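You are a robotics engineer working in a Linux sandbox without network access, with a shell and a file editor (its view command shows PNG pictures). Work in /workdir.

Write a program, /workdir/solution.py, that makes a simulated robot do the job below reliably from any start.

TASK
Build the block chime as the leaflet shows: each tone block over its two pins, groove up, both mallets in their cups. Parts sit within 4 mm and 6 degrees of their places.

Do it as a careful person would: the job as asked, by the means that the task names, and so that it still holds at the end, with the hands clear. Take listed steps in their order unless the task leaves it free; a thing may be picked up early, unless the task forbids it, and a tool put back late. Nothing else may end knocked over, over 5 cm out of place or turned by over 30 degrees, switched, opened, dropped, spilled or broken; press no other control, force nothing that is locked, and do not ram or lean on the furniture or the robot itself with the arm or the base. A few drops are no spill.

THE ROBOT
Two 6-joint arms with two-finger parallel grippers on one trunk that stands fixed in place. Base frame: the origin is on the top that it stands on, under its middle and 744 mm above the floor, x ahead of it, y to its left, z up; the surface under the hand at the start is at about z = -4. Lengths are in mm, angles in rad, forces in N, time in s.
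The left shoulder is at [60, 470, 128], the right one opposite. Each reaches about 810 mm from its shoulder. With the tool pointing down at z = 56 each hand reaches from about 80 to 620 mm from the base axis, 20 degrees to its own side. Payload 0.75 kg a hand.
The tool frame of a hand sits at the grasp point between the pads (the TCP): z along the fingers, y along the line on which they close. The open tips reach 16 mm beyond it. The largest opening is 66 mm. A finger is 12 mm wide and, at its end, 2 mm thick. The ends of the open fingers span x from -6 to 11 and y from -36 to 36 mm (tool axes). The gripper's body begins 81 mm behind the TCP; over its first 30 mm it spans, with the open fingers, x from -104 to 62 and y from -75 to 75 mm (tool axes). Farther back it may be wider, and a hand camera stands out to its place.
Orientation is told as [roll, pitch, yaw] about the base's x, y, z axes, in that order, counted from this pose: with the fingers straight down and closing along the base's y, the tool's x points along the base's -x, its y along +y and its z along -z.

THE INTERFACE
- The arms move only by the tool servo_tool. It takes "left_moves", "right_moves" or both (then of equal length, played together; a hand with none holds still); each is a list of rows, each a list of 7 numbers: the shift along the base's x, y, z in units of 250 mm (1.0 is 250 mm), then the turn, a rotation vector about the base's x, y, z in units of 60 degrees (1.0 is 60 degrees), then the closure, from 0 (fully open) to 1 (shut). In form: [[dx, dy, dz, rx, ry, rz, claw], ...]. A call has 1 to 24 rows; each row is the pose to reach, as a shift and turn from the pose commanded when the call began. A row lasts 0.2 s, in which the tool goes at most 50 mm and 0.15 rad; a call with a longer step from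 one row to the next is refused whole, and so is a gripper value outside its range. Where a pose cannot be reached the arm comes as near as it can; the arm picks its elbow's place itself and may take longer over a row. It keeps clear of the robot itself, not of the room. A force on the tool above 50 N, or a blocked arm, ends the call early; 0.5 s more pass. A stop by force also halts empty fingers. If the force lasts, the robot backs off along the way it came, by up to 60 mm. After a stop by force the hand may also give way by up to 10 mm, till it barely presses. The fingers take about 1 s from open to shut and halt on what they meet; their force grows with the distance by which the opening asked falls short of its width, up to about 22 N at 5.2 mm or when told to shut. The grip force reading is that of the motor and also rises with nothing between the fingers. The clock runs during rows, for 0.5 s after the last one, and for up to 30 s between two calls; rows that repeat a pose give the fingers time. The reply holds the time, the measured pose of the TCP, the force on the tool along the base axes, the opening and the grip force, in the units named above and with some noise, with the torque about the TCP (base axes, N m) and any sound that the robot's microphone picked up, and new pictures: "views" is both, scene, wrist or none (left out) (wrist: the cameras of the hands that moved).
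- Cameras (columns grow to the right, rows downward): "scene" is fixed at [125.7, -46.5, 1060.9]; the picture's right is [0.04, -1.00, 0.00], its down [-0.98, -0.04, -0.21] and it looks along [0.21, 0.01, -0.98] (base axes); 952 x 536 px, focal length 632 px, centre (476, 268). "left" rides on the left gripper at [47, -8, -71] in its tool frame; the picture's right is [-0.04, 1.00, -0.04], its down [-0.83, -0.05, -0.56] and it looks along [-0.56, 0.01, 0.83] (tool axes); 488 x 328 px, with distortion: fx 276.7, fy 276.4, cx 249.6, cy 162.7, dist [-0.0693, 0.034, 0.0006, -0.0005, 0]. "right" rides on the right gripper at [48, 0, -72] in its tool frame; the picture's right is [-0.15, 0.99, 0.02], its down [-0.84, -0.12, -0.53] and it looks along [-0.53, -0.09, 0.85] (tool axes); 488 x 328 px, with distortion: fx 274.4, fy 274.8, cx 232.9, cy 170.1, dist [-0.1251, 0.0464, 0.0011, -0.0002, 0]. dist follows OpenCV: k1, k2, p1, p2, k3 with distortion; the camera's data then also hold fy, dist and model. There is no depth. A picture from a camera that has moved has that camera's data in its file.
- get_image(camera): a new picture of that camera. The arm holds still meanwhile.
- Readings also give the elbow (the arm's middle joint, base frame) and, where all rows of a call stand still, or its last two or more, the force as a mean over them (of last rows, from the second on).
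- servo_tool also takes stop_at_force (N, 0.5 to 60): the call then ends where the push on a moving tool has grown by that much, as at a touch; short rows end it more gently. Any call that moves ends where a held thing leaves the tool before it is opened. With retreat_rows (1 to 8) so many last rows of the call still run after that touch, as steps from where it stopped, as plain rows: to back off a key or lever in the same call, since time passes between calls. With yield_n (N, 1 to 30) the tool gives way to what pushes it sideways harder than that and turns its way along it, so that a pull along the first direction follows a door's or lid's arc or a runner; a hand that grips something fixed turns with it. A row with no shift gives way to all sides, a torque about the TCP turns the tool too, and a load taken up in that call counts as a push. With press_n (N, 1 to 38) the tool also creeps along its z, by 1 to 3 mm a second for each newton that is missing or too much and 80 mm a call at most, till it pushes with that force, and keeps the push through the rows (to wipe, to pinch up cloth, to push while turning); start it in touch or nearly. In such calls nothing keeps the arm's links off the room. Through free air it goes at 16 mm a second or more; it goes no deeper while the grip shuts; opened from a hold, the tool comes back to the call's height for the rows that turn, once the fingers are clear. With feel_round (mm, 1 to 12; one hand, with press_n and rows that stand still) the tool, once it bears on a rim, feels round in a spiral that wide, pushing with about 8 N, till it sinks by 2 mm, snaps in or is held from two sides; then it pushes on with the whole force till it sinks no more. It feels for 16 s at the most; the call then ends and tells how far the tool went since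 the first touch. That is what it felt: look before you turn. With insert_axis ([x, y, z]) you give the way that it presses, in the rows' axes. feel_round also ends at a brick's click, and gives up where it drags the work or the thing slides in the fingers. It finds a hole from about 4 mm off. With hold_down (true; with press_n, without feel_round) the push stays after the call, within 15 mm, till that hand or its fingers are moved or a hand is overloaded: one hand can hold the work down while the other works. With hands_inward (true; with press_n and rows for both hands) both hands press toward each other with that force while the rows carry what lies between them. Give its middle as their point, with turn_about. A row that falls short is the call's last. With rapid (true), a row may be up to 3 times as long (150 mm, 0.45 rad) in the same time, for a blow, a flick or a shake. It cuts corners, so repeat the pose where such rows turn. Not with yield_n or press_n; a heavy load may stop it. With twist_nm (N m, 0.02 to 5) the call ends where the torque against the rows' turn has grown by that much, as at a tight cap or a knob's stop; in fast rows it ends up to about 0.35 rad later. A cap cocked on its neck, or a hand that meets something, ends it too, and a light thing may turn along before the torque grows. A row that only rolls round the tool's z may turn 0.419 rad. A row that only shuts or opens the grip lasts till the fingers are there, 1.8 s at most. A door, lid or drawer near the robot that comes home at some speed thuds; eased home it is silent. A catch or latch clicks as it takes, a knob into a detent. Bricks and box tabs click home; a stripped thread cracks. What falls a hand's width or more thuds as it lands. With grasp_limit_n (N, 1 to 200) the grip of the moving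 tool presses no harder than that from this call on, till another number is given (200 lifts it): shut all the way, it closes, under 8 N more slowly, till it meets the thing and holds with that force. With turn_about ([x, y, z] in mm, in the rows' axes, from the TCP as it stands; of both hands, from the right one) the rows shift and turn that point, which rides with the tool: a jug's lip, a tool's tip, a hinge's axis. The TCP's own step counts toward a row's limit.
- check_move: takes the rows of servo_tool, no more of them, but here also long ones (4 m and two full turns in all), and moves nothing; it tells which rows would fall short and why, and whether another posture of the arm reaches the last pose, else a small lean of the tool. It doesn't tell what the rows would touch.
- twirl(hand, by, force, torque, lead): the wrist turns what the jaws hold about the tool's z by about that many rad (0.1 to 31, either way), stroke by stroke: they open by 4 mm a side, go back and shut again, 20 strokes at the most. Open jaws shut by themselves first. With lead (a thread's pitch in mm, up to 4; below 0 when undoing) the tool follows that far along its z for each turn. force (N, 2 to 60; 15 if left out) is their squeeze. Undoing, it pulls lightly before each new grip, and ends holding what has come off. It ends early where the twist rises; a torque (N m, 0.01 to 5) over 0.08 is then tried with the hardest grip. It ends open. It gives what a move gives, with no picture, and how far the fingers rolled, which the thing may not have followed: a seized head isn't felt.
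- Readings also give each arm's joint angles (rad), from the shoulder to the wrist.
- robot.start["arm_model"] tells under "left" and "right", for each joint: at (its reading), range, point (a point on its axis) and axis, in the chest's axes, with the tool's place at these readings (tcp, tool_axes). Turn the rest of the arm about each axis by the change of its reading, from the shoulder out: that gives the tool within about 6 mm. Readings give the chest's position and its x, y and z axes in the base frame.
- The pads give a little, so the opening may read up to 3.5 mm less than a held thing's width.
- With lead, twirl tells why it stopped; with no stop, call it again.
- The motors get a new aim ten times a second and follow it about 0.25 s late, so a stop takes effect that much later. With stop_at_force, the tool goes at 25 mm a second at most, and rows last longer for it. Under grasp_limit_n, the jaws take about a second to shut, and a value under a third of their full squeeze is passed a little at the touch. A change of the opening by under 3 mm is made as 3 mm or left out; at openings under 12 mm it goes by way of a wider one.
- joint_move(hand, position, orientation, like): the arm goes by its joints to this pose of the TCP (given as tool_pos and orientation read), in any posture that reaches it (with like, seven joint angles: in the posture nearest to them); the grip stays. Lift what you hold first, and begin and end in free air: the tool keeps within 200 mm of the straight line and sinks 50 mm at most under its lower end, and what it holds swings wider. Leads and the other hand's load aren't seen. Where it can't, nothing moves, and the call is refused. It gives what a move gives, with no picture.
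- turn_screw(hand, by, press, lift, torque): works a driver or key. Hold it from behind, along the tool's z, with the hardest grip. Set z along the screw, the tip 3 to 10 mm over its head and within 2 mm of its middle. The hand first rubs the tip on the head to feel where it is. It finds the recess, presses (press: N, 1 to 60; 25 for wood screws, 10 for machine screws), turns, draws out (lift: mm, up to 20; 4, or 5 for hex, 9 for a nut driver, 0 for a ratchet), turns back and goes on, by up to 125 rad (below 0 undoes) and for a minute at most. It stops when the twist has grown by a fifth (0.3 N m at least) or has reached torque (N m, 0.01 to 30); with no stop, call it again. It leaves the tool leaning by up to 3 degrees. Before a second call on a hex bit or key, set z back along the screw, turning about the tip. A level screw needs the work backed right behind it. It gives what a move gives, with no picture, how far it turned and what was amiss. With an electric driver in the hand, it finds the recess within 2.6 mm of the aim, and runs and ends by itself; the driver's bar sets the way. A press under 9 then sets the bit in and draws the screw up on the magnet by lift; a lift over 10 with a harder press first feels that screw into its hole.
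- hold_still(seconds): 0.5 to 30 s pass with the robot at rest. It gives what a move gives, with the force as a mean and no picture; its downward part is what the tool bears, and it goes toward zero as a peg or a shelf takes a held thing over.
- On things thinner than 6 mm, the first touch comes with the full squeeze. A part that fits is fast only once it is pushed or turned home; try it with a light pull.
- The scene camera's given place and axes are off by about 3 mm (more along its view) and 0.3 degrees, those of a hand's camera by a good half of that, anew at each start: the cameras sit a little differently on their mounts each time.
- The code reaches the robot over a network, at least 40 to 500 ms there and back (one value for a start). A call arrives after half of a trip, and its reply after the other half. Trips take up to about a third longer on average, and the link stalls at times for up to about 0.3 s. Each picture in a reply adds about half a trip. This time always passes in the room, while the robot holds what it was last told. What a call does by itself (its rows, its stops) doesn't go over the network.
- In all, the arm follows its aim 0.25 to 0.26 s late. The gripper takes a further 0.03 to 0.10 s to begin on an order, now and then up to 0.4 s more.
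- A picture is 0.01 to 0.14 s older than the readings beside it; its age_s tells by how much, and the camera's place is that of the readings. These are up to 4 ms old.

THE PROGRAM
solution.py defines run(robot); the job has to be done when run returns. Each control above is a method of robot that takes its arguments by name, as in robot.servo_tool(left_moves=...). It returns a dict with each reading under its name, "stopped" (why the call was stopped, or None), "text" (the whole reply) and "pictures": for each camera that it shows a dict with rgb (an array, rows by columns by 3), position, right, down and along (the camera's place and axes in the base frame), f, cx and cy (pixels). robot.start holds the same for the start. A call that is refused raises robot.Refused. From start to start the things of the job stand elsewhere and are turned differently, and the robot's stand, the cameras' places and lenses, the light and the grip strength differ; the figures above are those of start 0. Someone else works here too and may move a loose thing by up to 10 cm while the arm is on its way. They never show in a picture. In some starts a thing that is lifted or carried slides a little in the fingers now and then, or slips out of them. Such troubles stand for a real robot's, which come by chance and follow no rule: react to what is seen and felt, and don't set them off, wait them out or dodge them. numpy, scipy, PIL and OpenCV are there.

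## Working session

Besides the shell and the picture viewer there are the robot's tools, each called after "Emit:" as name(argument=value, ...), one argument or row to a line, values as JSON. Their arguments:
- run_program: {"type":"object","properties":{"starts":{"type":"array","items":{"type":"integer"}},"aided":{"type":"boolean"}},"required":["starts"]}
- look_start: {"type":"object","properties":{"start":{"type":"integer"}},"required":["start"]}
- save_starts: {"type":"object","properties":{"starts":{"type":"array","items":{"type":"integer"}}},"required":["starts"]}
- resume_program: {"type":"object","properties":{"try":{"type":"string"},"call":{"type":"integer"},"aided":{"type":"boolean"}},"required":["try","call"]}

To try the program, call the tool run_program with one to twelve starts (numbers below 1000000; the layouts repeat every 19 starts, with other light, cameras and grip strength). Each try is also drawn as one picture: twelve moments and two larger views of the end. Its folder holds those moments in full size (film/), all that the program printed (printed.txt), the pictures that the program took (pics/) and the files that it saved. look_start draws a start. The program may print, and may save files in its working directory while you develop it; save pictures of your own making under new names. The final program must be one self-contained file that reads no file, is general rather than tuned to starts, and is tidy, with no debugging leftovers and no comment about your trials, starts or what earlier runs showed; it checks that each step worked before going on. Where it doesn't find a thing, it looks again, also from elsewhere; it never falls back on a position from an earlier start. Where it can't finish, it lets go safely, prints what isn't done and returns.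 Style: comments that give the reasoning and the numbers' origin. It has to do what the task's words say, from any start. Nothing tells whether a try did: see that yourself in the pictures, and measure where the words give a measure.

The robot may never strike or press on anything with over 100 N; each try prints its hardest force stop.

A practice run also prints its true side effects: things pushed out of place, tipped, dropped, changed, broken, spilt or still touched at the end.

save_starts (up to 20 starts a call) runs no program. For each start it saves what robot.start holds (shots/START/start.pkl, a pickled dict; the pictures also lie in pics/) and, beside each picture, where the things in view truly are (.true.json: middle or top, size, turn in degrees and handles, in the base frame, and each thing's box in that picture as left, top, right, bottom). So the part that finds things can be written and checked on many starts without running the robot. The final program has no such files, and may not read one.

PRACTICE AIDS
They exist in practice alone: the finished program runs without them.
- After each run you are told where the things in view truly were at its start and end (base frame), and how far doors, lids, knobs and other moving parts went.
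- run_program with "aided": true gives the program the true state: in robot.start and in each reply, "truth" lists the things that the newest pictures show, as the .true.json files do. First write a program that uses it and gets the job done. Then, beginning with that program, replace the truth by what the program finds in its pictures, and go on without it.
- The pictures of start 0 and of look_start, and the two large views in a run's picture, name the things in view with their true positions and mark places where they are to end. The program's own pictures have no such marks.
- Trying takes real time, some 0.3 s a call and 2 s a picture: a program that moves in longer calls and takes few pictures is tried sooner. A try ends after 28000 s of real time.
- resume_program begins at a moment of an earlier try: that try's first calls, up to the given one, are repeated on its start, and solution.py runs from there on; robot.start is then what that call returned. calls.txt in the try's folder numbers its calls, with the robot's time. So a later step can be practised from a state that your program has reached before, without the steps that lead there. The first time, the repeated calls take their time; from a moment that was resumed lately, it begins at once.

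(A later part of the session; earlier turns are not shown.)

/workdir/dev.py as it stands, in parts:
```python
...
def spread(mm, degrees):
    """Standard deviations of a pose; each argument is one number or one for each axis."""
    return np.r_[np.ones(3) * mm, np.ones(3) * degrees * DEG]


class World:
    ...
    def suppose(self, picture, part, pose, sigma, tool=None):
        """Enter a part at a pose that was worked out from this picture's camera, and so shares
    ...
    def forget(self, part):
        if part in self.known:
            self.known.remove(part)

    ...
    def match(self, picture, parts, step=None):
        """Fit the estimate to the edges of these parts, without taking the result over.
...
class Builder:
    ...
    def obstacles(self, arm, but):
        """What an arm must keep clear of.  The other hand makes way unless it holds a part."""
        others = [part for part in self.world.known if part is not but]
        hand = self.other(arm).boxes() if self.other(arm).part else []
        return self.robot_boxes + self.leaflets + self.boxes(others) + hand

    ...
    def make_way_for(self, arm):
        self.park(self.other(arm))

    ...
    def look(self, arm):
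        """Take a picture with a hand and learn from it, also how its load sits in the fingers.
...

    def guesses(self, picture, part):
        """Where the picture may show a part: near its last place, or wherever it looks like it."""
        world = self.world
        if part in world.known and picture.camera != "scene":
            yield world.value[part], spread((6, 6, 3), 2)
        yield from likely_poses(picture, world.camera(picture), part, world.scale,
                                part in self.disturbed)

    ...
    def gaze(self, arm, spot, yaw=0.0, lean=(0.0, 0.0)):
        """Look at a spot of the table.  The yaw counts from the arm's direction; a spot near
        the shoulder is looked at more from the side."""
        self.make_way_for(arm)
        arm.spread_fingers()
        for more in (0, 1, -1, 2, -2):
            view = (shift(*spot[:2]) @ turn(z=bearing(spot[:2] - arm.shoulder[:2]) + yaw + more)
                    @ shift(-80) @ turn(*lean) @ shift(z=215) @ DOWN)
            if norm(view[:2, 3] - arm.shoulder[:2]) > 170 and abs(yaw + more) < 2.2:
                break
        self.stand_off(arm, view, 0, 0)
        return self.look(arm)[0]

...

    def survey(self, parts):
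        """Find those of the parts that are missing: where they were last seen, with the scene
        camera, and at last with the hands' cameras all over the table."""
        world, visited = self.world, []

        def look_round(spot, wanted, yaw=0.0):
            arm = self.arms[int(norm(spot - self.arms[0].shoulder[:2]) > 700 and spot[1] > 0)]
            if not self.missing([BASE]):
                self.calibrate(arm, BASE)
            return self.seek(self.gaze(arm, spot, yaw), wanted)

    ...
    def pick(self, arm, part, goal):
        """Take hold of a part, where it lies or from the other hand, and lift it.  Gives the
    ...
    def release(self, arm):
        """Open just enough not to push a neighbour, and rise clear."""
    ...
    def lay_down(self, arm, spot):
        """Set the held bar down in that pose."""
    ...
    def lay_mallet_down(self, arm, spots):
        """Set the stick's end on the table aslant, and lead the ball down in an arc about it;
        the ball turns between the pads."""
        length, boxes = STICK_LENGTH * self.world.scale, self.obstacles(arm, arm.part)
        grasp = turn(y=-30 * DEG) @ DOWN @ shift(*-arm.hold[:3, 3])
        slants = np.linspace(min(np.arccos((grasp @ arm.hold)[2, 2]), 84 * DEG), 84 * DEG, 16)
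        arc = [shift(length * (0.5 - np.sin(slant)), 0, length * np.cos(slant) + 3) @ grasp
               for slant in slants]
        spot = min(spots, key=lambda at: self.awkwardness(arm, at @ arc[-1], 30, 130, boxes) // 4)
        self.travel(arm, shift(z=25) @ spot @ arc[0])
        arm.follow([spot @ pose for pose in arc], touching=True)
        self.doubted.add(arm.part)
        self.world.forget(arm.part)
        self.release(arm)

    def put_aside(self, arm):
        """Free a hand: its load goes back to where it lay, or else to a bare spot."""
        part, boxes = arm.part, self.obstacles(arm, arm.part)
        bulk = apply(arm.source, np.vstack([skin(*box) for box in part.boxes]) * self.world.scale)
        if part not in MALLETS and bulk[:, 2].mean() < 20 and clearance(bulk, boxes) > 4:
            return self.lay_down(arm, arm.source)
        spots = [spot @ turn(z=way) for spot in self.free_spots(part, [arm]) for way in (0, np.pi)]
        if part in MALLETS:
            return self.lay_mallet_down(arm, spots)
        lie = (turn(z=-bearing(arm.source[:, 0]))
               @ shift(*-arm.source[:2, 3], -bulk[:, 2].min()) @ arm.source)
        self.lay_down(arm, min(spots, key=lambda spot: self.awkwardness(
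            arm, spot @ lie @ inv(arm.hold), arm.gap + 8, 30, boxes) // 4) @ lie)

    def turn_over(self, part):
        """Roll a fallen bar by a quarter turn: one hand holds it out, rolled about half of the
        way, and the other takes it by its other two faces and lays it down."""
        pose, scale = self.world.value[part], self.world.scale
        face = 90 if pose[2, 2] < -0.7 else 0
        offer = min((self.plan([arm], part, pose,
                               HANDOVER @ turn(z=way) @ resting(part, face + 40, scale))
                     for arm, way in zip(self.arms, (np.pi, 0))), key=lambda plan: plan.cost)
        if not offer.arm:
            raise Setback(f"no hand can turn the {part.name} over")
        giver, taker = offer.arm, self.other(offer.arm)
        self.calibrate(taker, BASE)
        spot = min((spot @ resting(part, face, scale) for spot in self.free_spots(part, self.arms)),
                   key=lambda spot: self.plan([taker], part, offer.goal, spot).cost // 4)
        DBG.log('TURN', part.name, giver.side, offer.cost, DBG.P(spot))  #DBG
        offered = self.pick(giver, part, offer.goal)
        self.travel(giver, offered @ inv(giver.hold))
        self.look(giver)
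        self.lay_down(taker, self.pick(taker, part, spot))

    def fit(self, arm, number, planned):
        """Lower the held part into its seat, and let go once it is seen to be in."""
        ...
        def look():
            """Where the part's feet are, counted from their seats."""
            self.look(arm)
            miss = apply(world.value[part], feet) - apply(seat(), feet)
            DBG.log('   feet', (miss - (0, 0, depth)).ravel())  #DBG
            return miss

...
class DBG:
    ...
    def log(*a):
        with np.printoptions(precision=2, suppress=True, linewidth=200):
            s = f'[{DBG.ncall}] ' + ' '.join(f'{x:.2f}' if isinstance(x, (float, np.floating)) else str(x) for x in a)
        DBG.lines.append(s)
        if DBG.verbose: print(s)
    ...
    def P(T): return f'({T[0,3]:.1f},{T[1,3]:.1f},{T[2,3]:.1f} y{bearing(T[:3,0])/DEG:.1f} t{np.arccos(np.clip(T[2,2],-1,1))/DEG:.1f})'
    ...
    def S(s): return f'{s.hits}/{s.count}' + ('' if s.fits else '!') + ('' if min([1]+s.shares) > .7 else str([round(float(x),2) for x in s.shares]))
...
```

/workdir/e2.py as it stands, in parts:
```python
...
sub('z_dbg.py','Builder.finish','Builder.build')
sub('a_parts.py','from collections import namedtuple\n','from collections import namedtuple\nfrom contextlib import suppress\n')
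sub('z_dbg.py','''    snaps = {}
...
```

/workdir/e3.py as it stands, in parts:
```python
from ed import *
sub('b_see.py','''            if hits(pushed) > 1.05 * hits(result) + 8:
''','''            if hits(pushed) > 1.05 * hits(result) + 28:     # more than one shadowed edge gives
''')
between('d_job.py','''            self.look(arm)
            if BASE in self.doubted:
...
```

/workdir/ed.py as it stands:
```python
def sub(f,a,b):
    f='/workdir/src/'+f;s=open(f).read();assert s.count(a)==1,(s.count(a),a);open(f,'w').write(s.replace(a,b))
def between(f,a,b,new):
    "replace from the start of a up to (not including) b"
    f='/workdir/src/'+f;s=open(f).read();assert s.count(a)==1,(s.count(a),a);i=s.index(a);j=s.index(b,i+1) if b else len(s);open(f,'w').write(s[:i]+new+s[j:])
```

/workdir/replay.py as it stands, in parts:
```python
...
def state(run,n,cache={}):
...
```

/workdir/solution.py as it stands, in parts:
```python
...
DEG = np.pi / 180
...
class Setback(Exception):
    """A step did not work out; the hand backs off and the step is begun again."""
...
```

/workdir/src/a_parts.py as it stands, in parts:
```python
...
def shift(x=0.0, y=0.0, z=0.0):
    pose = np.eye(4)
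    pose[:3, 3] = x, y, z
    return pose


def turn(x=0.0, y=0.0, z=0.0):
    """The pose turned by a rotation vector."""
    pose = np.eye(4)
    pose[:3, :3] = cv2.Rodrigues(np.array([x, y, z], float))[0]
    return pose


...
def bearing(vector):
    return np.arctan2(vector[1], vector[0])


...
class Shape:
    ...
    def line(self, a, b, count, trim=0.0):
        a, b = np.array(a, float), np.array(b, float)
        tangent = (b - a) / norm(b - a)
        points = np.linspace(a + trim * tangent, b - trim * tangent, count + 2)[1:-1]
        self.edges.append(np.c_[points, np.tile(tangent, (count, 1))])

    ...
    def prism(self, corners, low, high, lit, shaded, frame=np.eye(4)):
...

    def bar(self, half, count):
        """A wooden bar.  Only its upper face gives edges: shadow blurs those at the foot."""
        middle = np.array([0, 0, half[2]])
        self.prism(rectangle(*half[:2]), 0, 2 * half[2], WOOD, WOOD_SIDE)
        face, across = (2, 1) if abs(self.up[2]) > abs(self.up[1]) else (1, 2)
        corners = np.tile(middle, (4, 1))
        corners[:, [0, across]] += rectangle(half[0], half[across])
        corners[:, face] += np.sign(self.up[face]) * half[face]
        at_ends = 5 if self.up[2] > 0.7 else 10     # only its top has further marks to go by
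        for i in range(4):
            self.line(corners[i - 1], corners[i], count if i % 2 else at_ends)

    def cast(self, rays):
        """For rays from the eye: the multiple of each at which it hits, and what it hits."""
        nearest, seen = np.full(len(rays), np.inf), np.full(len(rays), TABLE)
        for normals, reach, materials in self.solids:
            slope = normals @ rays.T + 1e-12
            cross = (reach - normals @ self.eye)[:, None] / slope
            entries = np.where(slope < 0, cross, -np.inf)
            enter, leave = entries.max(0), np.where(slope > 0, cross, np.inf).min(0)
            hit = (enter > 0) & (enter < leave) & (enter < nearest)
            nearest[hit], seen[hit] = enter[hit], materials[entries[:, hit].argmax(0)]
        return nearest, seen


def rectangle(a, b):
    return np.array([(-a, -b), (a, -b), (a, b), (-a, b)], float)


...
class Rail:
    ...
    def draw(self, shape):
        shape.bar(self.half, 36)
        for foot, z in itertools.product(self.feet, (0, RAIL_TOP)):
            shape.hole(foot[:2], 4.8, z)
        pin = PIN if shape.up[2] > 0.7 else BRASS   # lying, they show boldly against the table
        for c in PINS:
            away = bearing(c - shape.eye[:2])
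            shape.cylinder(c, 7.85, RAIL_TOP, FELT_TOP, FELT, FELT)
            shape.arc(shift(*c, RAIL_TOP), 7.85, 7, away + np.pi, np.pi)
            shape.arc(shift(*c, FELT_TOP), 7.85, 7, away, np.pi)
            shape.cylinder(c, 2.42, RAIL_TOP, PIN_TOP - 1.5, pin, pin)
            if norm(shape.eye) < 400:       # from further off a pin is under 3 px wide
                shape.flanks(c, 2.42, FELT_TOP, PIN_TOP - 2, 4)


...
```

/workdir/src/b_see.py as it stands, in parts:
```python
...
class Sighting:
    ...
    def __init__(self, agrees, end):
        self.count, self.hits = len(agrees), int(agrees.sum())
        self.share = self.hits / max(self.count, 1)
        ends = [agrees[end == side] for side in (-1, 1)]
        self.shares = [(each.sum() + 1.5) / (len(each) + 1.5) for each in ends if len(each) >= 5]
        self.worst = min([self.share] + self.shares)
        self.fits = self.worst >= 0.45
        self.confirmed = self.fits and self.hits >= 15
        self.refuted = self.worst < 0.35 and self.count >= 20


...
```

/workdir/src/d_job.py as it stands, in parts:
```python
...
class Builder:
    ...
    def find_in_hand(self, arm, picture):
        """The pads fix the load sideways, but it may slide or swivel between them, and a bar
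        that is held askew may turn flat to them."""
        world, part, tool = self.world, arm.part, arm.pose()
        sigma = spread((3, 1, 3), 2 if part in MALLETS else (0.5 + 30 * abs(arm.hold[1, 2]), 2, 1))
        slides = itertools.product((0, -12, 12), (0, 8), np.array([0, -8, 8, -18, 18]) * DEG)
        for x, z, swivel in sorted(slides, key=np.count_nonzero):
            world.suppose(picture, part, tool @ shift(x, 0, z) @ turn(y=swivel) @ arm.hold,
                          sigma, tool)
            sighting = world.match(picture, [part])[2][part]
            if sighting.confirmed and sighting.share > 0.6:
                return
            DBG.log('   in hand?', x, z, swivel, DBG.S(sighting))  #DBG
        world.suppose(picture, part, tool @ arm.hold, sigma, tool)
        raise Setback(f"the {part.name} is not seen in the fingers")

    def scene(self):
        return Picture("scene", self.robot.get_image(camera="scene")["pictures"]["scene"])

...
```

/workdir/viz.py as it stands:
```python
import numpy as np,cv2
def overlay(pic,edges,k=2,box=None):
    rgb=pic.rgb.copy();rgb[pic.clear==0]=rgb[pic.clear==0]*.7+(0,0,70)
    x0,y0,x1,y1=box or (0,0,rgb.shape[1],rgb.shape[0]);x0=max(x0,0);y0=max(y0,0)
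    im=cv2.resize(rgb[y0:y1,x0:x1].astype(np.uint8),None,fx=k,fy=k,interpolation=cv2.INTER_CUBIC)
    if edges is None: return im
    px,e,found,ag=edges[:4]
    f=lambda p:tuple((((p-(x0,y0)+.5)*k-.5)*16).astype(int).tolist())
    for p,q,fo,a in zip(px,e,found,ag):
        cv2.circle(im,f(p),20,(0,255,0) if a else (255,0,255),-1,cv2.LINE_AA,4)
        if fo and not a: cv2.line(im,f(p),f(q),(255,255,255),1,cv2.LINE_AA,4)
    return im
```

```bash
cd /workdir && export OMP_NUM_THREADS=1; for r in "4 150 164" "4 210 219" "4 258 271" "4 319 338" "9 262 274" "9 405 424" "9 510 519"; do set -- $r; W=150 ./lg 023:$1 $2 $3 'cand|travel|check|in hand|move \(|PICK|SETB' | head -9; echo; done; K=0.97 python replay.py 023:4 159 163 219 267 271 338 023:9 274 424 519 585 708 712
```

```text
[150] move (329.1,-102.2,40.3 y-81.5 t0.0) left [-0. 0.38 0.69 0.33 0.07 0.37] F [ 1.3 0. -4. ]
[151] move T (329.1,-102.2,27.3 y-81.5 t0.0) left [ 1.22 -0.65 -0.46 -0.3 0.1 0.08] F [0.7 0.1 1.7]
[152] move T (329.1,-102.2,20.3 y-81.5 t0.0) left [ 1.81 -2.22 -2.46 -0.35 0.09 -0.02] F [-1.9 -1.4 4.5]
[153] gap 18.20 18.68
[154] move (329.1,-102.2,44.1 y-81.5 t0.0) left [ 1.4 -0.55 -0.76 0.12 -0.08 -0.1 ] F [ 1.3 1.3 -5.1]
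[155] look bas:1/12! 1ra:59/81[0.54] hold (2.0,-8.4,-12.1 y179.9 t83.7) d [ 0.09 -1. 1.31 -6.1 -0.04 0.08]
[159] look bas:33/33 ora:27/37![0.33] gre:4/14! pur:0/1! 1ra:18/19 hold (2.0,-8.4,-11.9 y179.9 t84.6) d [ 0. 0.01 -0.26 0.89 -0. -0.02]
[163] look left bas:65/69 2ra:120/121 red:72/73 ora:46/46 yel:9/10 gre:18/18 blu:16/32![0.2, 1.0] 1ma:13/13 2ma:12/12 1ra:33/99![0.44]
[164] move (299.9,-5.5,248.5 y1.0 t43.4) left [-1.57 -0.22 3.6 0.2 -0.35 -0.22] F [ 0.3 1.3 -4. ]

[211] look bas:31/31 ora:26/36![0.26] gre:27/36[0.69] pur:0/1! 1ra:15/15 hold (-0.6,-9.4,-9.5 y-179.8 t91.0) d [-0.03 0.03 0.13 1.09 0.01 -0.01]
[217] look left bas:81/87 2ra:93/94 red:63/63 ora:115/115 yel:23/32 gre:1/1 1ma:6/24! 2ma:16/23 1ra:53/174![0.3, 0.3]

[258] move T (119.1,-207.3,27.1 y179.7 t0.5) left [ 0.11 1.93 -0.04 0.15 -0.14 0.19] F [-0.5 -0.2 2. ]
[259] move T (119.1,-207.3,20.1 y179.7 t0.5) left [ 0.34 1.67 -0.64 0.21 -0.12 0.16] F [ 0.1 -0.3 3.1]
[260] gap 18.00 18.68
[261] move (119.1,-207.3,43.9 y179.7 t0.5) left [ 0.44 2.56 -1.16 0.3 0.02 0.12] F [-0.9 0.8 -4.2]
[262] look 1ra:43/58[0.66] hold (-0.4,-9.9,-9.7 y-179.7 t94.2) d [-0.31 1.66 -0.9 3.99 0.02 -0.09]
[267] look bas:27/27 ora:30/36[0.56] gre:63/74 pur:0/4! 1ra:18/42! hold (-3.4,-9.9,-17.3 y-179.7 t93.9) d [ 2.99 0.01 7.52 -0.01 18. -0. ]
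[271] look left bas:93/148![1.0, 0.2] 2ra:42/98![0.33, 1.0] red:10/94![0.23, 0.54] ora:84/84 gre:33/33 blu:72/108![0.18, 1.0] pur:51/51 1ra:12/182![0.

[319] look bas:29/29 ora:25/34![0.33] gre:37/50 1ra:16/16 hold (1.2,-9.4,-9.8 y-179.9 t91.3) d [-0.01 0.02 0.05 1.06 -0.02 -0.05]
[323] look left bas:82/88 2ra:90/92 red:58/58 ora:115/115 yel:24/32 1ma:7/24! 2ma:18/23 1ra:97/174[0.56, 0.6]
[326] look left bas:19/19 2ra:50/50 ora:54/54 yel:5/32![0.2, 0.47] blu:34/41[0.68] 1ma:3/24! 2ma:0/24! 1ra:46/96[0.53]
[327] move (346.2,25.5,206.1 y-17.2 t49.5) left [ 0.15 -0.16 2.45 -0.22 -0.25 -0.15] F [-6.9 5.2 -0.4]
[328] move (346.2,25.5,206.1 y-17.2 t49.5) left [ 0.06 0.44 -1.15 0.16 -0.06 0.19] F [-0.4 -1.4 -3.5]
[329] move T (346.5,16.5,196.7 y-17.2 t49.5) left [-2.23 0.48 1.72 0.14 0.07 0.15] F [-5.3 4.9 -0.6]
[330] move T (346.6,11.7,191.6 y-17.2 t49.5) left [-1.11 1.35 2.15 -0.11 -0.04 -0.17] F [-4. 4.5 -0.3]
[331] gap 18.70 19.66
[337] move (346.6,11.7,215.4 y-17.2 t49.5) left [-2.07 1.91 2.82 -0.23 -0.07 -0.12] F [ 0.3 -2. -3.9]

[262] look bas:11/12 red:78/78 blu:12/12 hold (0.6,-0.3,-18.7 y0.1 t0.4) d [-0.05 -1.01 0.18 -0.2 -0.31 0.07]
[262] SABOTAGE red block side
[267] look bas:54/55 red:53/57 gre:2/2 2ra:63/63 hold (0.4,-0.2,-18.6 y0.1 t0.3) d [ 0.19 0.11 -0.16 0.06 0.1 -0.01]
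[271] look left bas:88/92 1ra:9/9 red:64/68 ora:1/2 yel:18/18 gre:42/42 1ma:10/28! 2ma:17/27 2ra:130/133
[274] look left bas:55/62 red:53/68![1.0, 0.3] yel:15/15 1ma:12/28! 2ma:15/28 2ra:114/114

[405] look bas:55/55 ora:54/58 gre:5/5 2ra:62/63 hold (1.5,-0.2,-18.4 y-179.6 t0.4) d [-0.07 0.03 -0.01 0.04 0. -0.02]
[409] look left bas:37/37 red:10/10 ora:64/68 yel:8/8 gre:24/24 1ma:17/28 2ma:18/27 2ra:101/102
[412] look left bas:49/52 red:6/6 ora:57/68[0.57, 1.0] yel:2/2 1ma:7/27! 2ma:15/28 2ra:76/76
[413] move (363.9,23.2,219.6 y166.7 t44.8) left [ 0.72 -0.97 1.54 0.04 -0.06 0.04] F [1.1 1.1 1.9]
[414] move (363.9,23.2,219.6 y166.7 t44.8) left [ 0.33 -0.53 0.94 -0.09 -0.14 0.14] F [-6.7 5.6 -1.7]
[415] move T (363.7,14.5,210.0 y166.7 t44.8) left [-0.85 -1.06 -0.33 -0.28 -0.12 0.27] F [-5.7 6.4 -1.5]
[416] move T (363.6,9.9,204.7 y166.7 t44.8) left [ 0.33 -0.98 -0.4 -0.2 0.07 0.16] F [1. 0.1 2.6]
[417] gap 18.60 19.14
[423] move (363.6,9.9,238.1 y166.7 t44.8) left [ 0.15 1.41 0.73 -0.26 0.16 0.28] F [-7.2 6.2 -2.9]

[510] move (121.0,65.0,45.8 y-89.9 t17.9) left [-0.69 -0.1 0.84 0.08 0.23 -0.4 ] F [ 0.3 -1.2 2.1]
[511] move T (121.0,65.0,32.8 y-89.9 t17.9) left [ 0.83 -1.26 0.47 -0.02 0.04 0.02] F [ 0.1 -0.9 2.4]
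[512] move T (121.0,65.0,25.8 y-89.9 t17.9) left [ 0.28 -0.76 -0.23 0.09 0.06 -0.02] F [ 1. -1.3 3.7]
[513] gap 17.80 19.14
[514] move (121.0,65.0,59.1 y-89.9 t17.9) left [ 0.96 -2.3 0.95 -0.38 -0.09 0.44] F [ 0.4 -1.1 -5.4]
[515] look bas:2/2 ora:37/37 hold (2.1,-9.6,-13.2 y-1.0 t88.7) d [ 0.37 -1.01 0.36 -1.2 -0.33 1.36]
Traceback (most recent call last):
  File "/workdir/replay.py", line 28, in <module>
    b,pic=state(run,int(a));dev.DBG.edges=None
          ~~~~~^^^^^^^^^^^^
  File "/workdir/replay.py", line 15, in state
    (start,calls,_),snaps=cache[run];sn=snaps[n]
                                        ~~~~~^^^
KeyError: 219
```

View /workdir/v/m1.png

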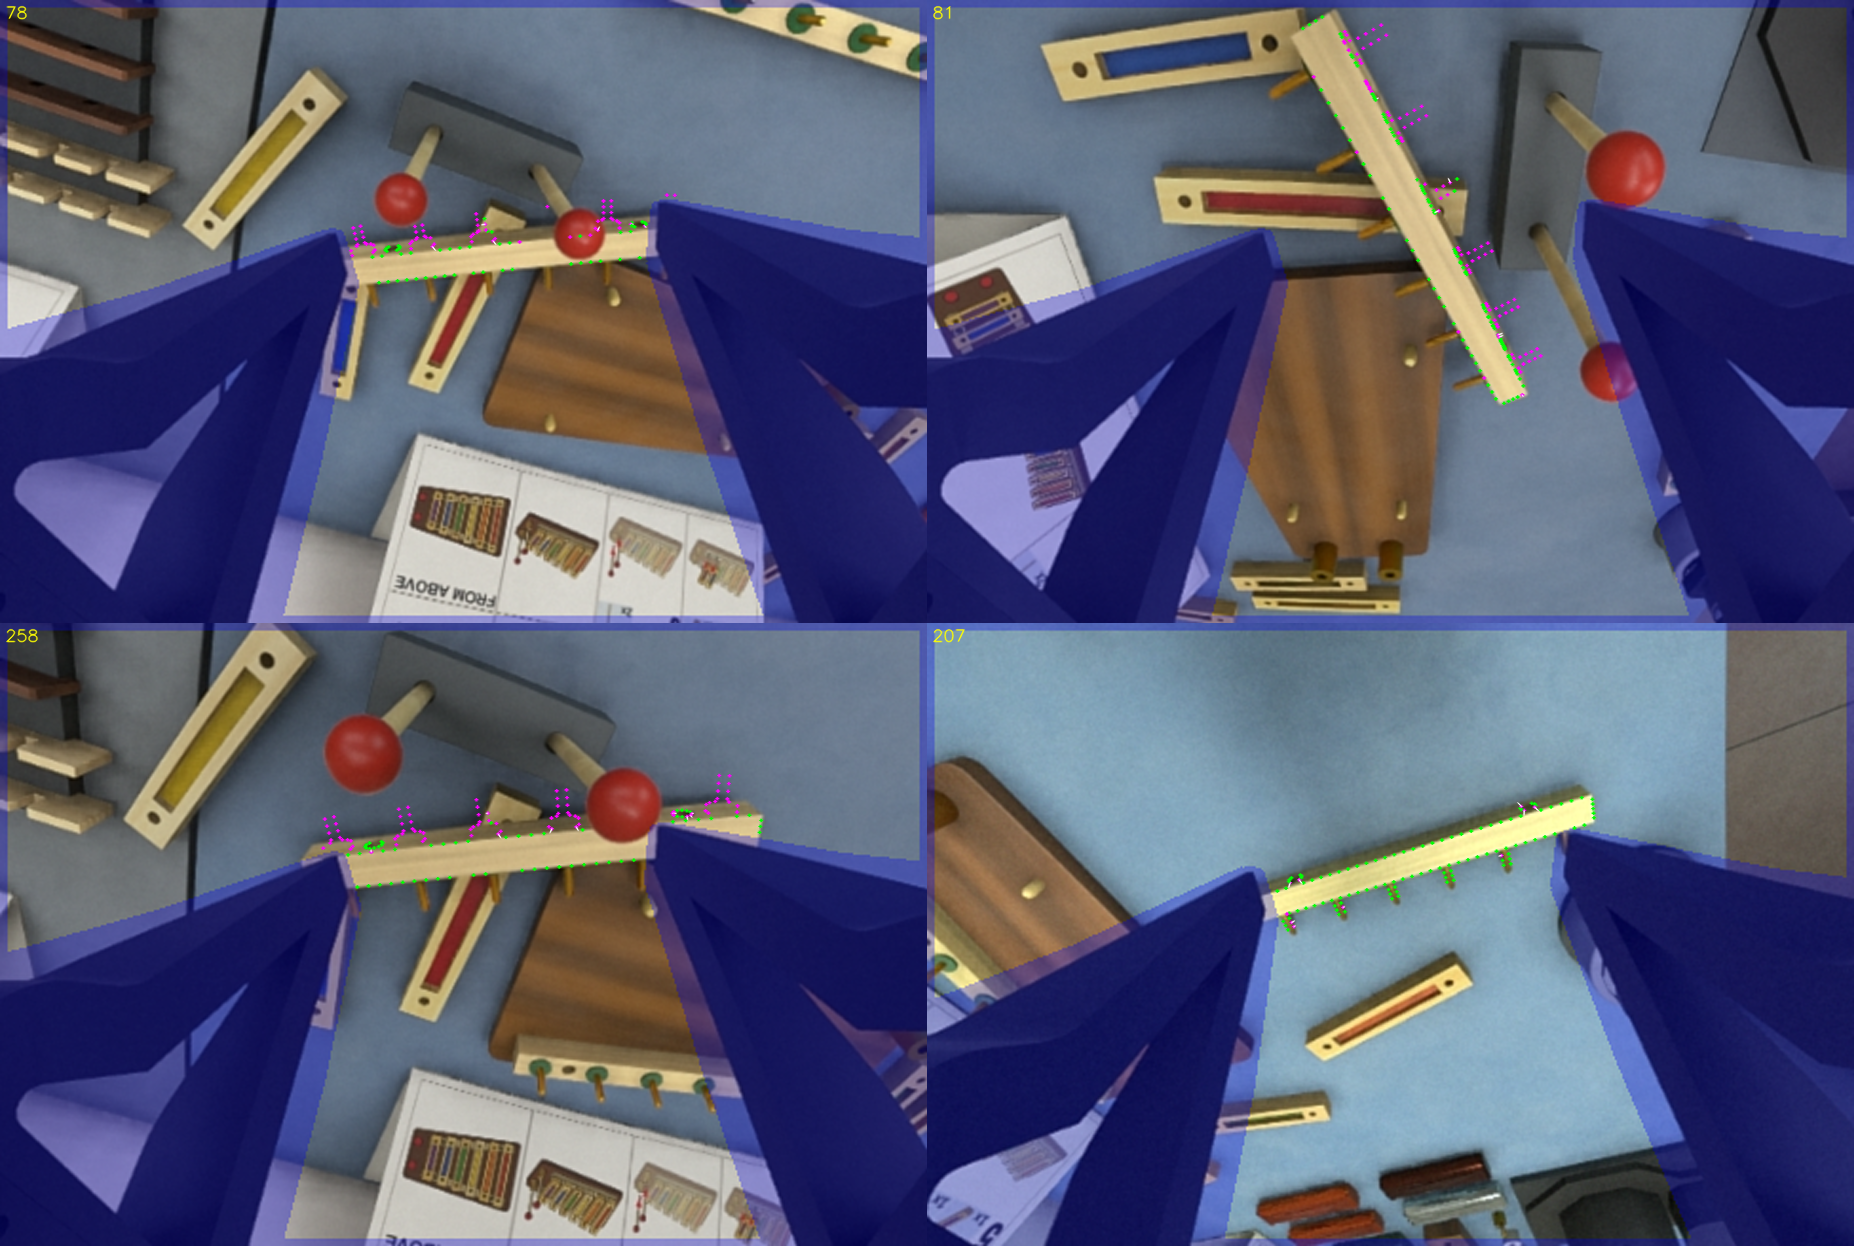

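```bash
cd /workdir && export OMP_NUM_THREADS=1; K=0.97 python replay.py 023:4 155 159 163 217 267 326 023:9 274 424 515 519 585 712 && echo ok
```

```text
ok
```

View /workdir/v/m1.png

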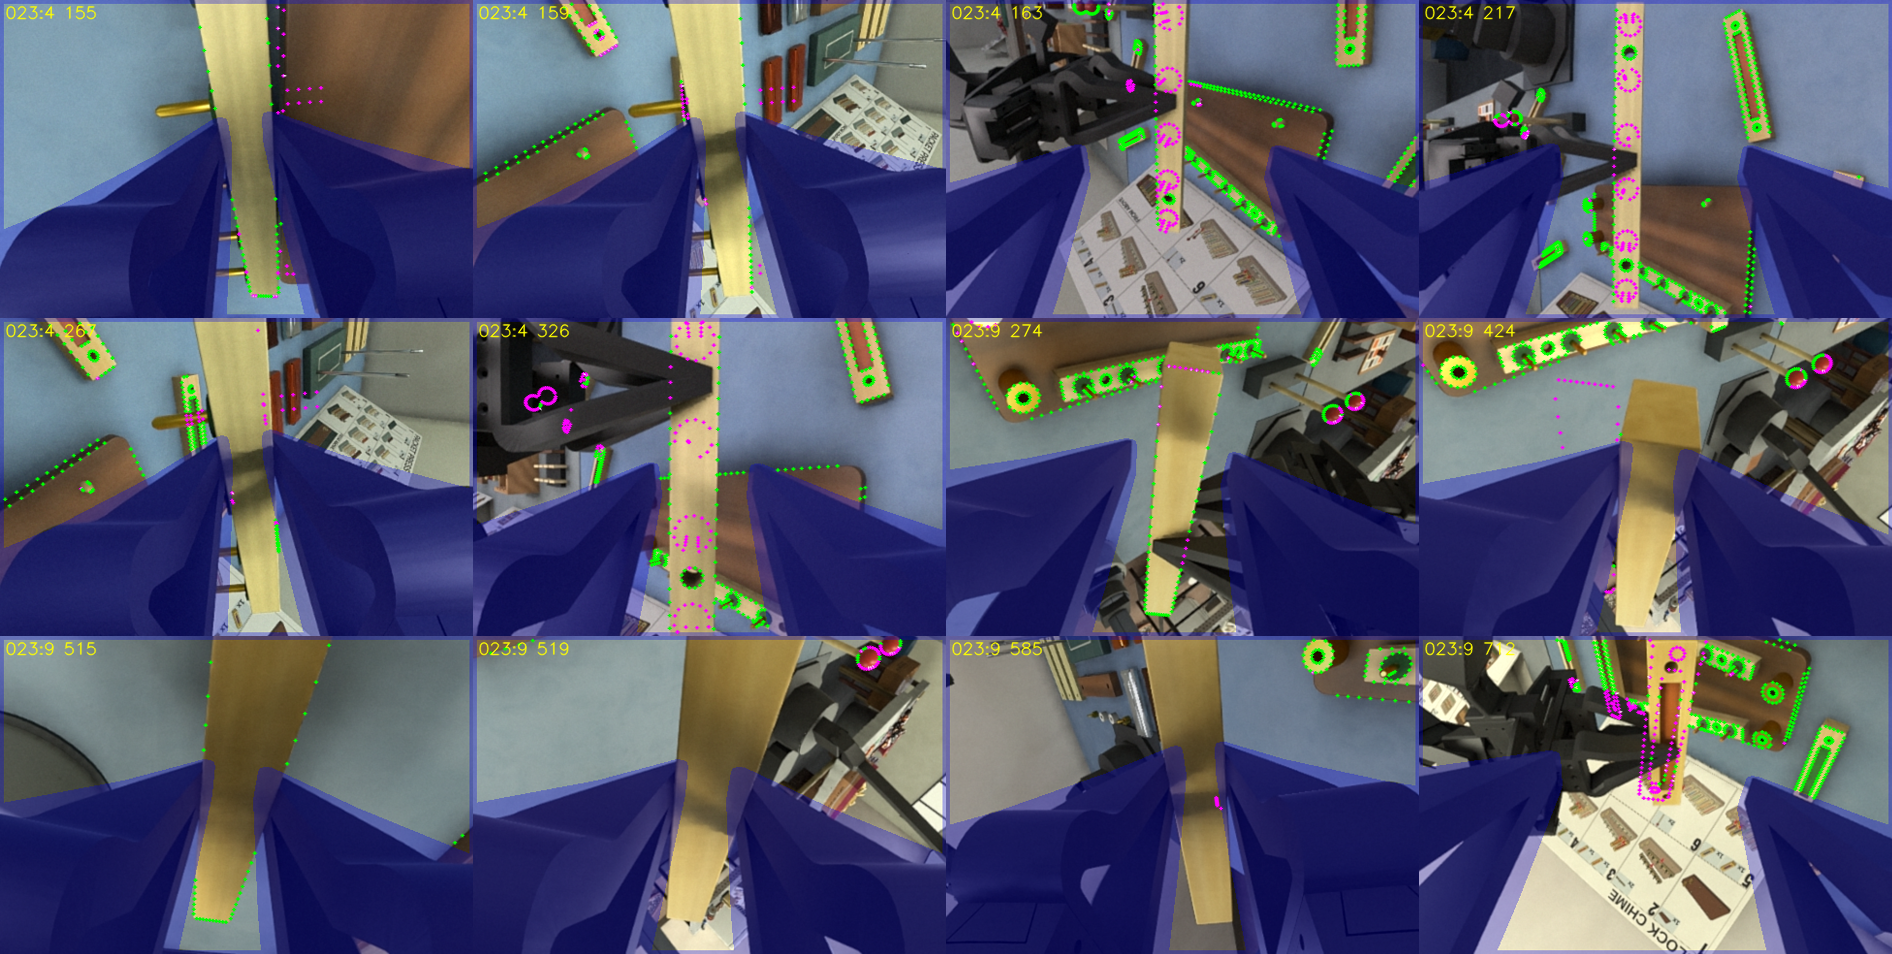

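```bash
cd /workdir && export OMP_NUM_THREADS=1 && python - <<'E'
from ed import *
between('a_parts.py', '''    def bar(self, half, count):''', '''    def cast(self''', '''    def bar(self, half, count):
        """A wooden bar.  Only its upper face gives edges, as shadow blurs those at the foot.
        Rolled over in a hand, its faces are lit anyhow, and its outline is used instead."""
        rolled = self.up[2] < 0.85
        face, across = (2, 1) if abs(self.up[2]) > abs(self.up[1]) else (1, 2)
        sides = (-1, 1) if rolled and self.held else (np.sign(self.up[face]),)
        self.prism(rectangle(*half[:2]), 0, 2 * half[2], WOOD, WOOD if sides[1:] else WOOD_SIDE)
        for side in sides:
            corners = np.tile((0, 0, half[2]), (4, 1))
            corners[:, [0, across]] += rectangle(half[0], half[across])
            corners[:, face] += side * half[face]
            for i in range(4):      # without the marks on its top, the ends must count for more
                self.line(corners[i - 1], corners[i], count if i % 2 else 10 if rolled else 5)

''')
sub('a_parts.py', 'pin = PIN if shape.up[2] > 0.7 else BRASS  ', 'pin = PIN if shape.up[2] > 0.5 else BRASS  ')
sub('d_job.py', '''        part, boxes = arm.part, self.obstacles(arm, arm.part)
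        bulk''', '''        self.make_way_for(arm)
        part, boxes = arm.part, self.obstacles(arm, arm.part)
        bulk''')
sub('d_job.py', '''    def survey(self, parts):''', '''    def looker(self, spot):
        """The arm to look at a spot with: the right one, unless it is too far to the left."""
        return self.arms[int(norm(spot - self.arms[0].shoulder[:2]) > 700 and spot[1] > 0)]

    def tell_side(self, bar):
        """From above, a bar on its side looks much the same either way round.  A slanting
        view across it shows where its groove or its pins are."""
        world, spot = self.world, self.world.value[bar][:2, 3]
        arm = self.looker(spot)
        yaw = (bearing(world.value[bar][:, 0]) - bearing(spot - arm.shoulder[:2])) % np.pi
        picture = self.gaze(arm, spot, yaw - np.pi / 2, (0, -0.3))

        def evidence(pose):
            world.suppose(picture, bar, pose, spread(2, 1))
            sighting = world.match(picture, [bar])[2][bar]
            DBG.log('   side', DBG.P(pose), DBG.S(sighting))  #DBG
            return 2 * sighting.hits - sighting.count

        reverse = shift(z=2 * bar.half[2] * world.scale) @ turn(y=np.pi)
        world.value[bar] = max([world.value[bar], world.value[bar] @ reverse], key=evidence)

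    def survey(self, parts):''')
sub('d_job.py', '''            arm = self.arms[int(norm(spot - self.arms[0].shoulder[:2]) > 700 and spot[1] > 0)]
            if not''', '''            arm = self.looker(spot)
            if not''')
sub('d_job.py', '''        pose, scale = self.world.value[part], self.world.scale
        face = 90 if pose[2, 2] < -0.7 else 0
''', '''        face = 90 if self.world.value[part][2, 2] < -0.7 else 0       # the roll it is to end with
        if not face:
            self.tell_side(part)
        pose, scale = self.world.value[part], self.world.scale
''')
sub('d_job.py', '''        self.lay_down(taker, self.pick(taker, part, spot))
''', '''        self.lay_down(taker, self.pick(taker, part, spot))
        self.seek_afresh(part)      # only a search weighs one face against another
''')
sub('d_job.py', '''        self.doubted.add(arm.part)
        self.world.forget(arm.part)
        self.release(arm)''', '''        self.seek_afresh(arm.part)
        self.release(arm)''')
sub('d_job.py', '''                self.world.forget(arm.part)
                self.doubted.add(arm.part)
''', '''                self.seek_afresh(arm.part)
''')
sub('d_job.py', '''    def guesses(self, picture, part):''', '''    def seek_afresh(self, part):
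        """Have the next survey search for a part, beginning at its last place."""
        self.world.forget(part)
        self.doubted.add(part)

    def guesses(self, picture, part):''')
E
cat > t4.py <<'E'
import replay,dev,time
from dev import *
for run,n in [('023:9',424),('023:9',519),('023:9',585),('023:9',274),('023:9',412),('023:9',267),('023:9',157)]:
    b,pic=replay.state(run,n);arm=b.world.arms[pic.camera];arm.picture=lambda:pic;DBG.lines=[]
    try: b.look(arm)
    except Setback as e: print(e)
    print(n,len(DBG.lines),DBG.lines[0][:60],DBG.lines[-1][:190])
E
python build.py dev; python t4.py
```

```text
424 2 [0]    in hand? 0 0 0.00 46/57![1.0, 0.39] [0]   look bas:49/50 red:6/6 ora:22/36 yel:2/2 1ma:11/28! 2ma:18/28 2ra:78/78 hold (57.1,-8.3,-25.2 y1.0 t87.3) d [-2.72  0.47 -5.11 -2.5  -8.39 -0.24]
519 1 [0]   look bas:4/4 ora:26/27 1ma:4/17! 2ma:8/27! hold (2.0,- [0]   look bas:4/4 ora:26/27 1ma:4/17! 2ma:8/27! hold (2.0,-9.4,-13.3 y-1.0 t88.8) d [ 0.02  0.12  0.1   0.06  0.49 -0.08]
585 1 [0]   look bas:34/35 ora:22/23 2ra:25/25 hold (-0.2,8.6,-9.8 [0]   look bas:34/35 ora:22/23 2ra:25/25 hold (-0.2,8.6,-9.8 y179.9 t87.8) d [ 0.2  -0.02 -0.12 -0.1   0.34  0.13]
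274 1 [0]   look left bas:54/62 red:59/66 yel:15/15 1ma:12/28! 2ma [0]   look left bas:54/62 red:59/66 yel:15/15 1ma:12/28! 2ma:15/28 2ra:117/117 s 1.0752 [ 1.17 -0.2   0.19 -2.48  2.47  1.23]
412 1 [0]   look left bas:48/52 red:6/6 ora:60/66 yel:2/2 1ma:6/27 [0]   look left bas:48/52 red:6/6 ora:60/66 yel:2/2 1ma:6/27! 2ma:15/28 2ra:76/76 s 1.0755 [ 1.18 -0.17  0.14 -2.52  2.55  1.2 ]
267 1 [0]   look bas:55/55 red:60/71 gre:5/5 2ra:63/63 hold (0.0,- [0]   look bas:55/55 red:60/71 gre:5/5 2ra:63/63 hold (0.0,-0.2,-18.5 y0.1 t0.5) d [ 0.39  0.   -0.04  0.04 -0.22  0.02]Traceback (most recent call last):
  File "/workdir/t4.py", line 4, in <module>
    b,pic=replay.state(run,n);arm=b.world.arms[pic.camera];arm.picture=lambda:pic;DBG.lines=[]
          ~~~~~~~~~~~~^^^^^^^
  File "/workdir/replay.py", line 15, in state
    (start,calls,_),snaps=cache[run];sn=snaps[n]
                                        ~~~~~^^^
KeyError: 157
```

```bash
cd /workdir && export OMP_NUM_THREADS=1 && python - <<'E'
from ed import *
between('d_job.py', '''        slides = itertools.product((0, -12, 12)''', '''    def scene(self)''', '''
        def sighting_of(hold):
            world.suppose(picture, part, tool @ hold, sigma, tool)
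            return world.match(picture, [part])[2][part]

        sighting = sighting_of(arm.hold)
        if not sighting.confirmed or sighting.share < 0.6:
            DBG.log('   in hand?', DBG.S(sighting))  #DBG
            slid = [shift(x, 0, z) @ turn(y=swivel * DEG) @ arm.hold for x, z, swivel
                    in itertools.product((0, -12, 12), (0, 8), (0, -8, 8, -18, 18))]
            sighting = sighting_of(max(slid, key=lambda hold: sighting_of(hold).evidence))
            DBG.log('   in hand:', DBG.S(sighting))  #DBG
        if sighting.hits < 15 or sighting.share < 0.6:
            world.suppose(picture, part, tool @ arm.hold, sigma, tool)
            raise Setback(f"the {part.name} is not seen in the fingers")

''')
sub('d_job.py', '''            return 2 * sighting.hits - sighting.count
''', '''            return sighting.evidence
''')
sub('b_see.py', '''        self.share = self.hits / max(self.count, 1)
''', '''        self.share, self.evidence = self.hits / max(self.count, 1), 2 * self.hits - self.count
''')
E
python build.py dev; sed -i 's/,(.023:9.,157)//' t4.py; python t4.py | head -1;  cat s_drop.py >> solution.py; python -c "import solution"
```

```text
424 3 [0]    in hand? 46/57![1.0, 0.39] [0]   look bas:49/50 red:6/6 ora:46/57![1.0, 0.39] yel:2/2 1ma:11/28! 2ma:18/28 2ra:78/78 hold (54.4,-8.8,-30.4 y0.2 t89.8) d [-0.    0.    0.03 -0.    0.    0.  ]
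```

Emit:
run_program(
  starts=[4,9],
  aided=true,
)

```text
start 4: the program ran to its end; ended at 4575 s after 1674 calls; force stops 0; side effects: none; picture: runs/024_start4/film.png
truly, at the start (base frame, mm): chime base middle [423.0, -117.0, 13.0], turned -89.0 degrees; pinned rail middle [124.0, -122.0, 13.0], turned -148.0 degrees; pinned rail middle [183.0, -259.0, 13.0], turned -169.0 degrees; red grooved tone block middle [558.0, -445.0, 0.0], turned 123.0 degrees; orange grooved tone block middle [203.0, 15.0, 0.0], turned 15.0 degrees; yellow grooved tone block middle [231.0, -508.0, 0.0], turned -45.0 degrees; green grooved tone block middle [371.0, 114.0, 0.0], turned -9.0 degrees; blue grooved tone block middle [373.0, -419.0, 0.0], turned -24.0 degrees; purple grooved tone block middle [509.0, 149.0, 0.0], turned 107.0 degrees; mallet middle [252.0, -340.0, 64.0], turned -88.0 degrees; mallet middle [254.0, -402.0, 64.0], turned -88.0 degrees; slim copper foil packet middle [418.0, 308.0, 2.0], turned 2.0 degrees; slim dark foil packet middle [248.0, 301.0, 2.0], turned 2.0 degrees; leaflet middle [638.0, -119.0, 117.0], turned -88.0 degrees; slim copper foil packet middle [415.0, 388.0, 2.0], turned 2.0 degrees; slim silver foil packet middle [245.0, 381.0, 2.0], turned 2.0 degrees
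truly, at the end (base frame, mm): chime base middle [421.0, -118.0, 13.0], turned -89.0 degrees; pinned rail middle [476.0, -103.0, 28.0], turned -96.0 degrees; pinned rail middle [367.0, -104.0, 28.0], turned 98.0 degrees; red grooved tone block middle [420.0, -5.0, 37.0], turned 1.0 degrees; orange grooved tone block middle [415.0, 36.0, 16.0], turned -48.0 degrees; yellow grooved tone block middle [388.0, -58.0, 35.0], turned -158.0 degrees; green grooved tone block middle [371.0, 115.0, 0.0], turned -8.0 degrees; blue grooved tone block middle [373.0, -419.0, 0.0], turned -24.0 degrees; purple grooved tone block middle [509.0, 149.0, 0.0], turned 107.0 degrees; mallet middle [252.0, -340.0, 64.0], turned -88.0 degrees; mallet middle [254.0, -402.0, 64.0], turned -88.0 degrees; short divider middle [262.0, -649.0, 11.0], turned -88.0 degrees; short divider middle [296.0, -648.0, 11.0], turned -88.0 degrees; short divider middle [330.0, -646.0, 11.0], turned -88.0 degrees; long divider middle [364.0, -645.0, 11.0], turned -88.0 degrees; press beam middle [278.0, 558.0, 3.0], turned -88.0 degrees
Not done: orange block, yellow block, green block, blue block, purple block, first mallet, second mallet.  Last trouble: the orange block is not where the right hand can take it.
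[1674] END calls 1674 pics 394 real s 4905.77 cpu 2473.05

start 9: the program ran to its end; ended at 2138 s after 1177 calls; force stops 0; side effects: none; picture: runs/024_start9/film.png
truly, at the start (base frame, mm): chime base middle [378.0, -102.0, 22.0], turned 100.0 degrees; pinned rail middle [173.0, 4.0, 22.0], turned 89.0 degrees; pinned rail middle [106.0, -196.0, 22.0], turned 104.0 degrees; red grooved tone block middle [392.0, -312.0, 8.0], turned 2.0 degrees; orange grooved tone block middle [388.0, 163.0, 8.0], turned 5.0 degrees; yellow grooved tone block middle [349.0, -488.0, 8.0], turned -22.0 degrees; green grooved tone block middle [417.0, 118.0, 8.0], turned -171.0 degrees; blue grooved tone block middle [462.0, -387.0, 8.0], turned -170.0 degrees; purple grooved tone block middle [563.0, 219.0, 8.0], turned -7.0 degrees; mallet middle [267.0, -316.0, 77.0], turned -85.0 degrees; mallet middle [273.0, -385.0, 77.0], turned -85.0 degrees; slim dark foil packet middle [229.0, 320.0, 9.0], turned 5.0 degrees; slim copper foil packet middle [398.0, 335.0, 9.0], turned 5.0 degrees; leaflet middle [635.0, -65.0, 135.0], turned -86.0 degrees; slim silver foil packet middle [222.0, 399.0, 9.0], turned 5.0 degrees; slim copper foil packet middle [391.0, 414.0, 9.0], turned 5.0 degrees
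truly, at the end (base frame, mm): chime base middle [378.0, -102.0, 22.0], turned 100.0 degrees; pinned rail middle [439.0, -108.0, 39.0], turned 107.0 degrees; pinned rail middle [323.0, -127.0, 39.0], turned 92.0 degrees; red grooved tone block middle [398.0, -224.0, 48.0], turned -171.0 degrees; orange grooved tone block middle [391.0, -183.0, 48.0], turned -171.0 degrees; yellow grooved tone block middle [381.0, -155.0, 62.0], turned 9.0 degrees; green grooved tone block middle [417.0, 118.0, 8.0], turned -171.0 degrees; blue grooved tone block middle [462.0, -387.0, 8.0], turned -170.0 degrees; purple grooved tone block middle [563.0, 219.0, 8.0], turned -7.0 degrees; mallet middle [267.0, -316.0, 77.0], turned -85.0 degrees; mallet middle [273.0, -385.0, 77.0], turned -85.0 degrees; short divider middle [286.0, -629.0, 19.0], turned -85.0 degrees; short divider middle [321.0, -626.0, 19.0], turned -85.0 degrees; short divider middle [356.0, -623.0, 19.0], turned -85.0 degrees; press base middle [361.0, 587.0, 97.0], turned -85.0 degrees; long divider middle [392.0, -620.0, 19.0], turned -85.0 degrees
Not done: yellow block, green block, blue block, purple block, first mallet, second mallet.  Last trouble: the yellow block is not seen clearly enough to take it.
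[1177] END calls 1177 pics 263 real s 1611.57 cpu 300.70
```

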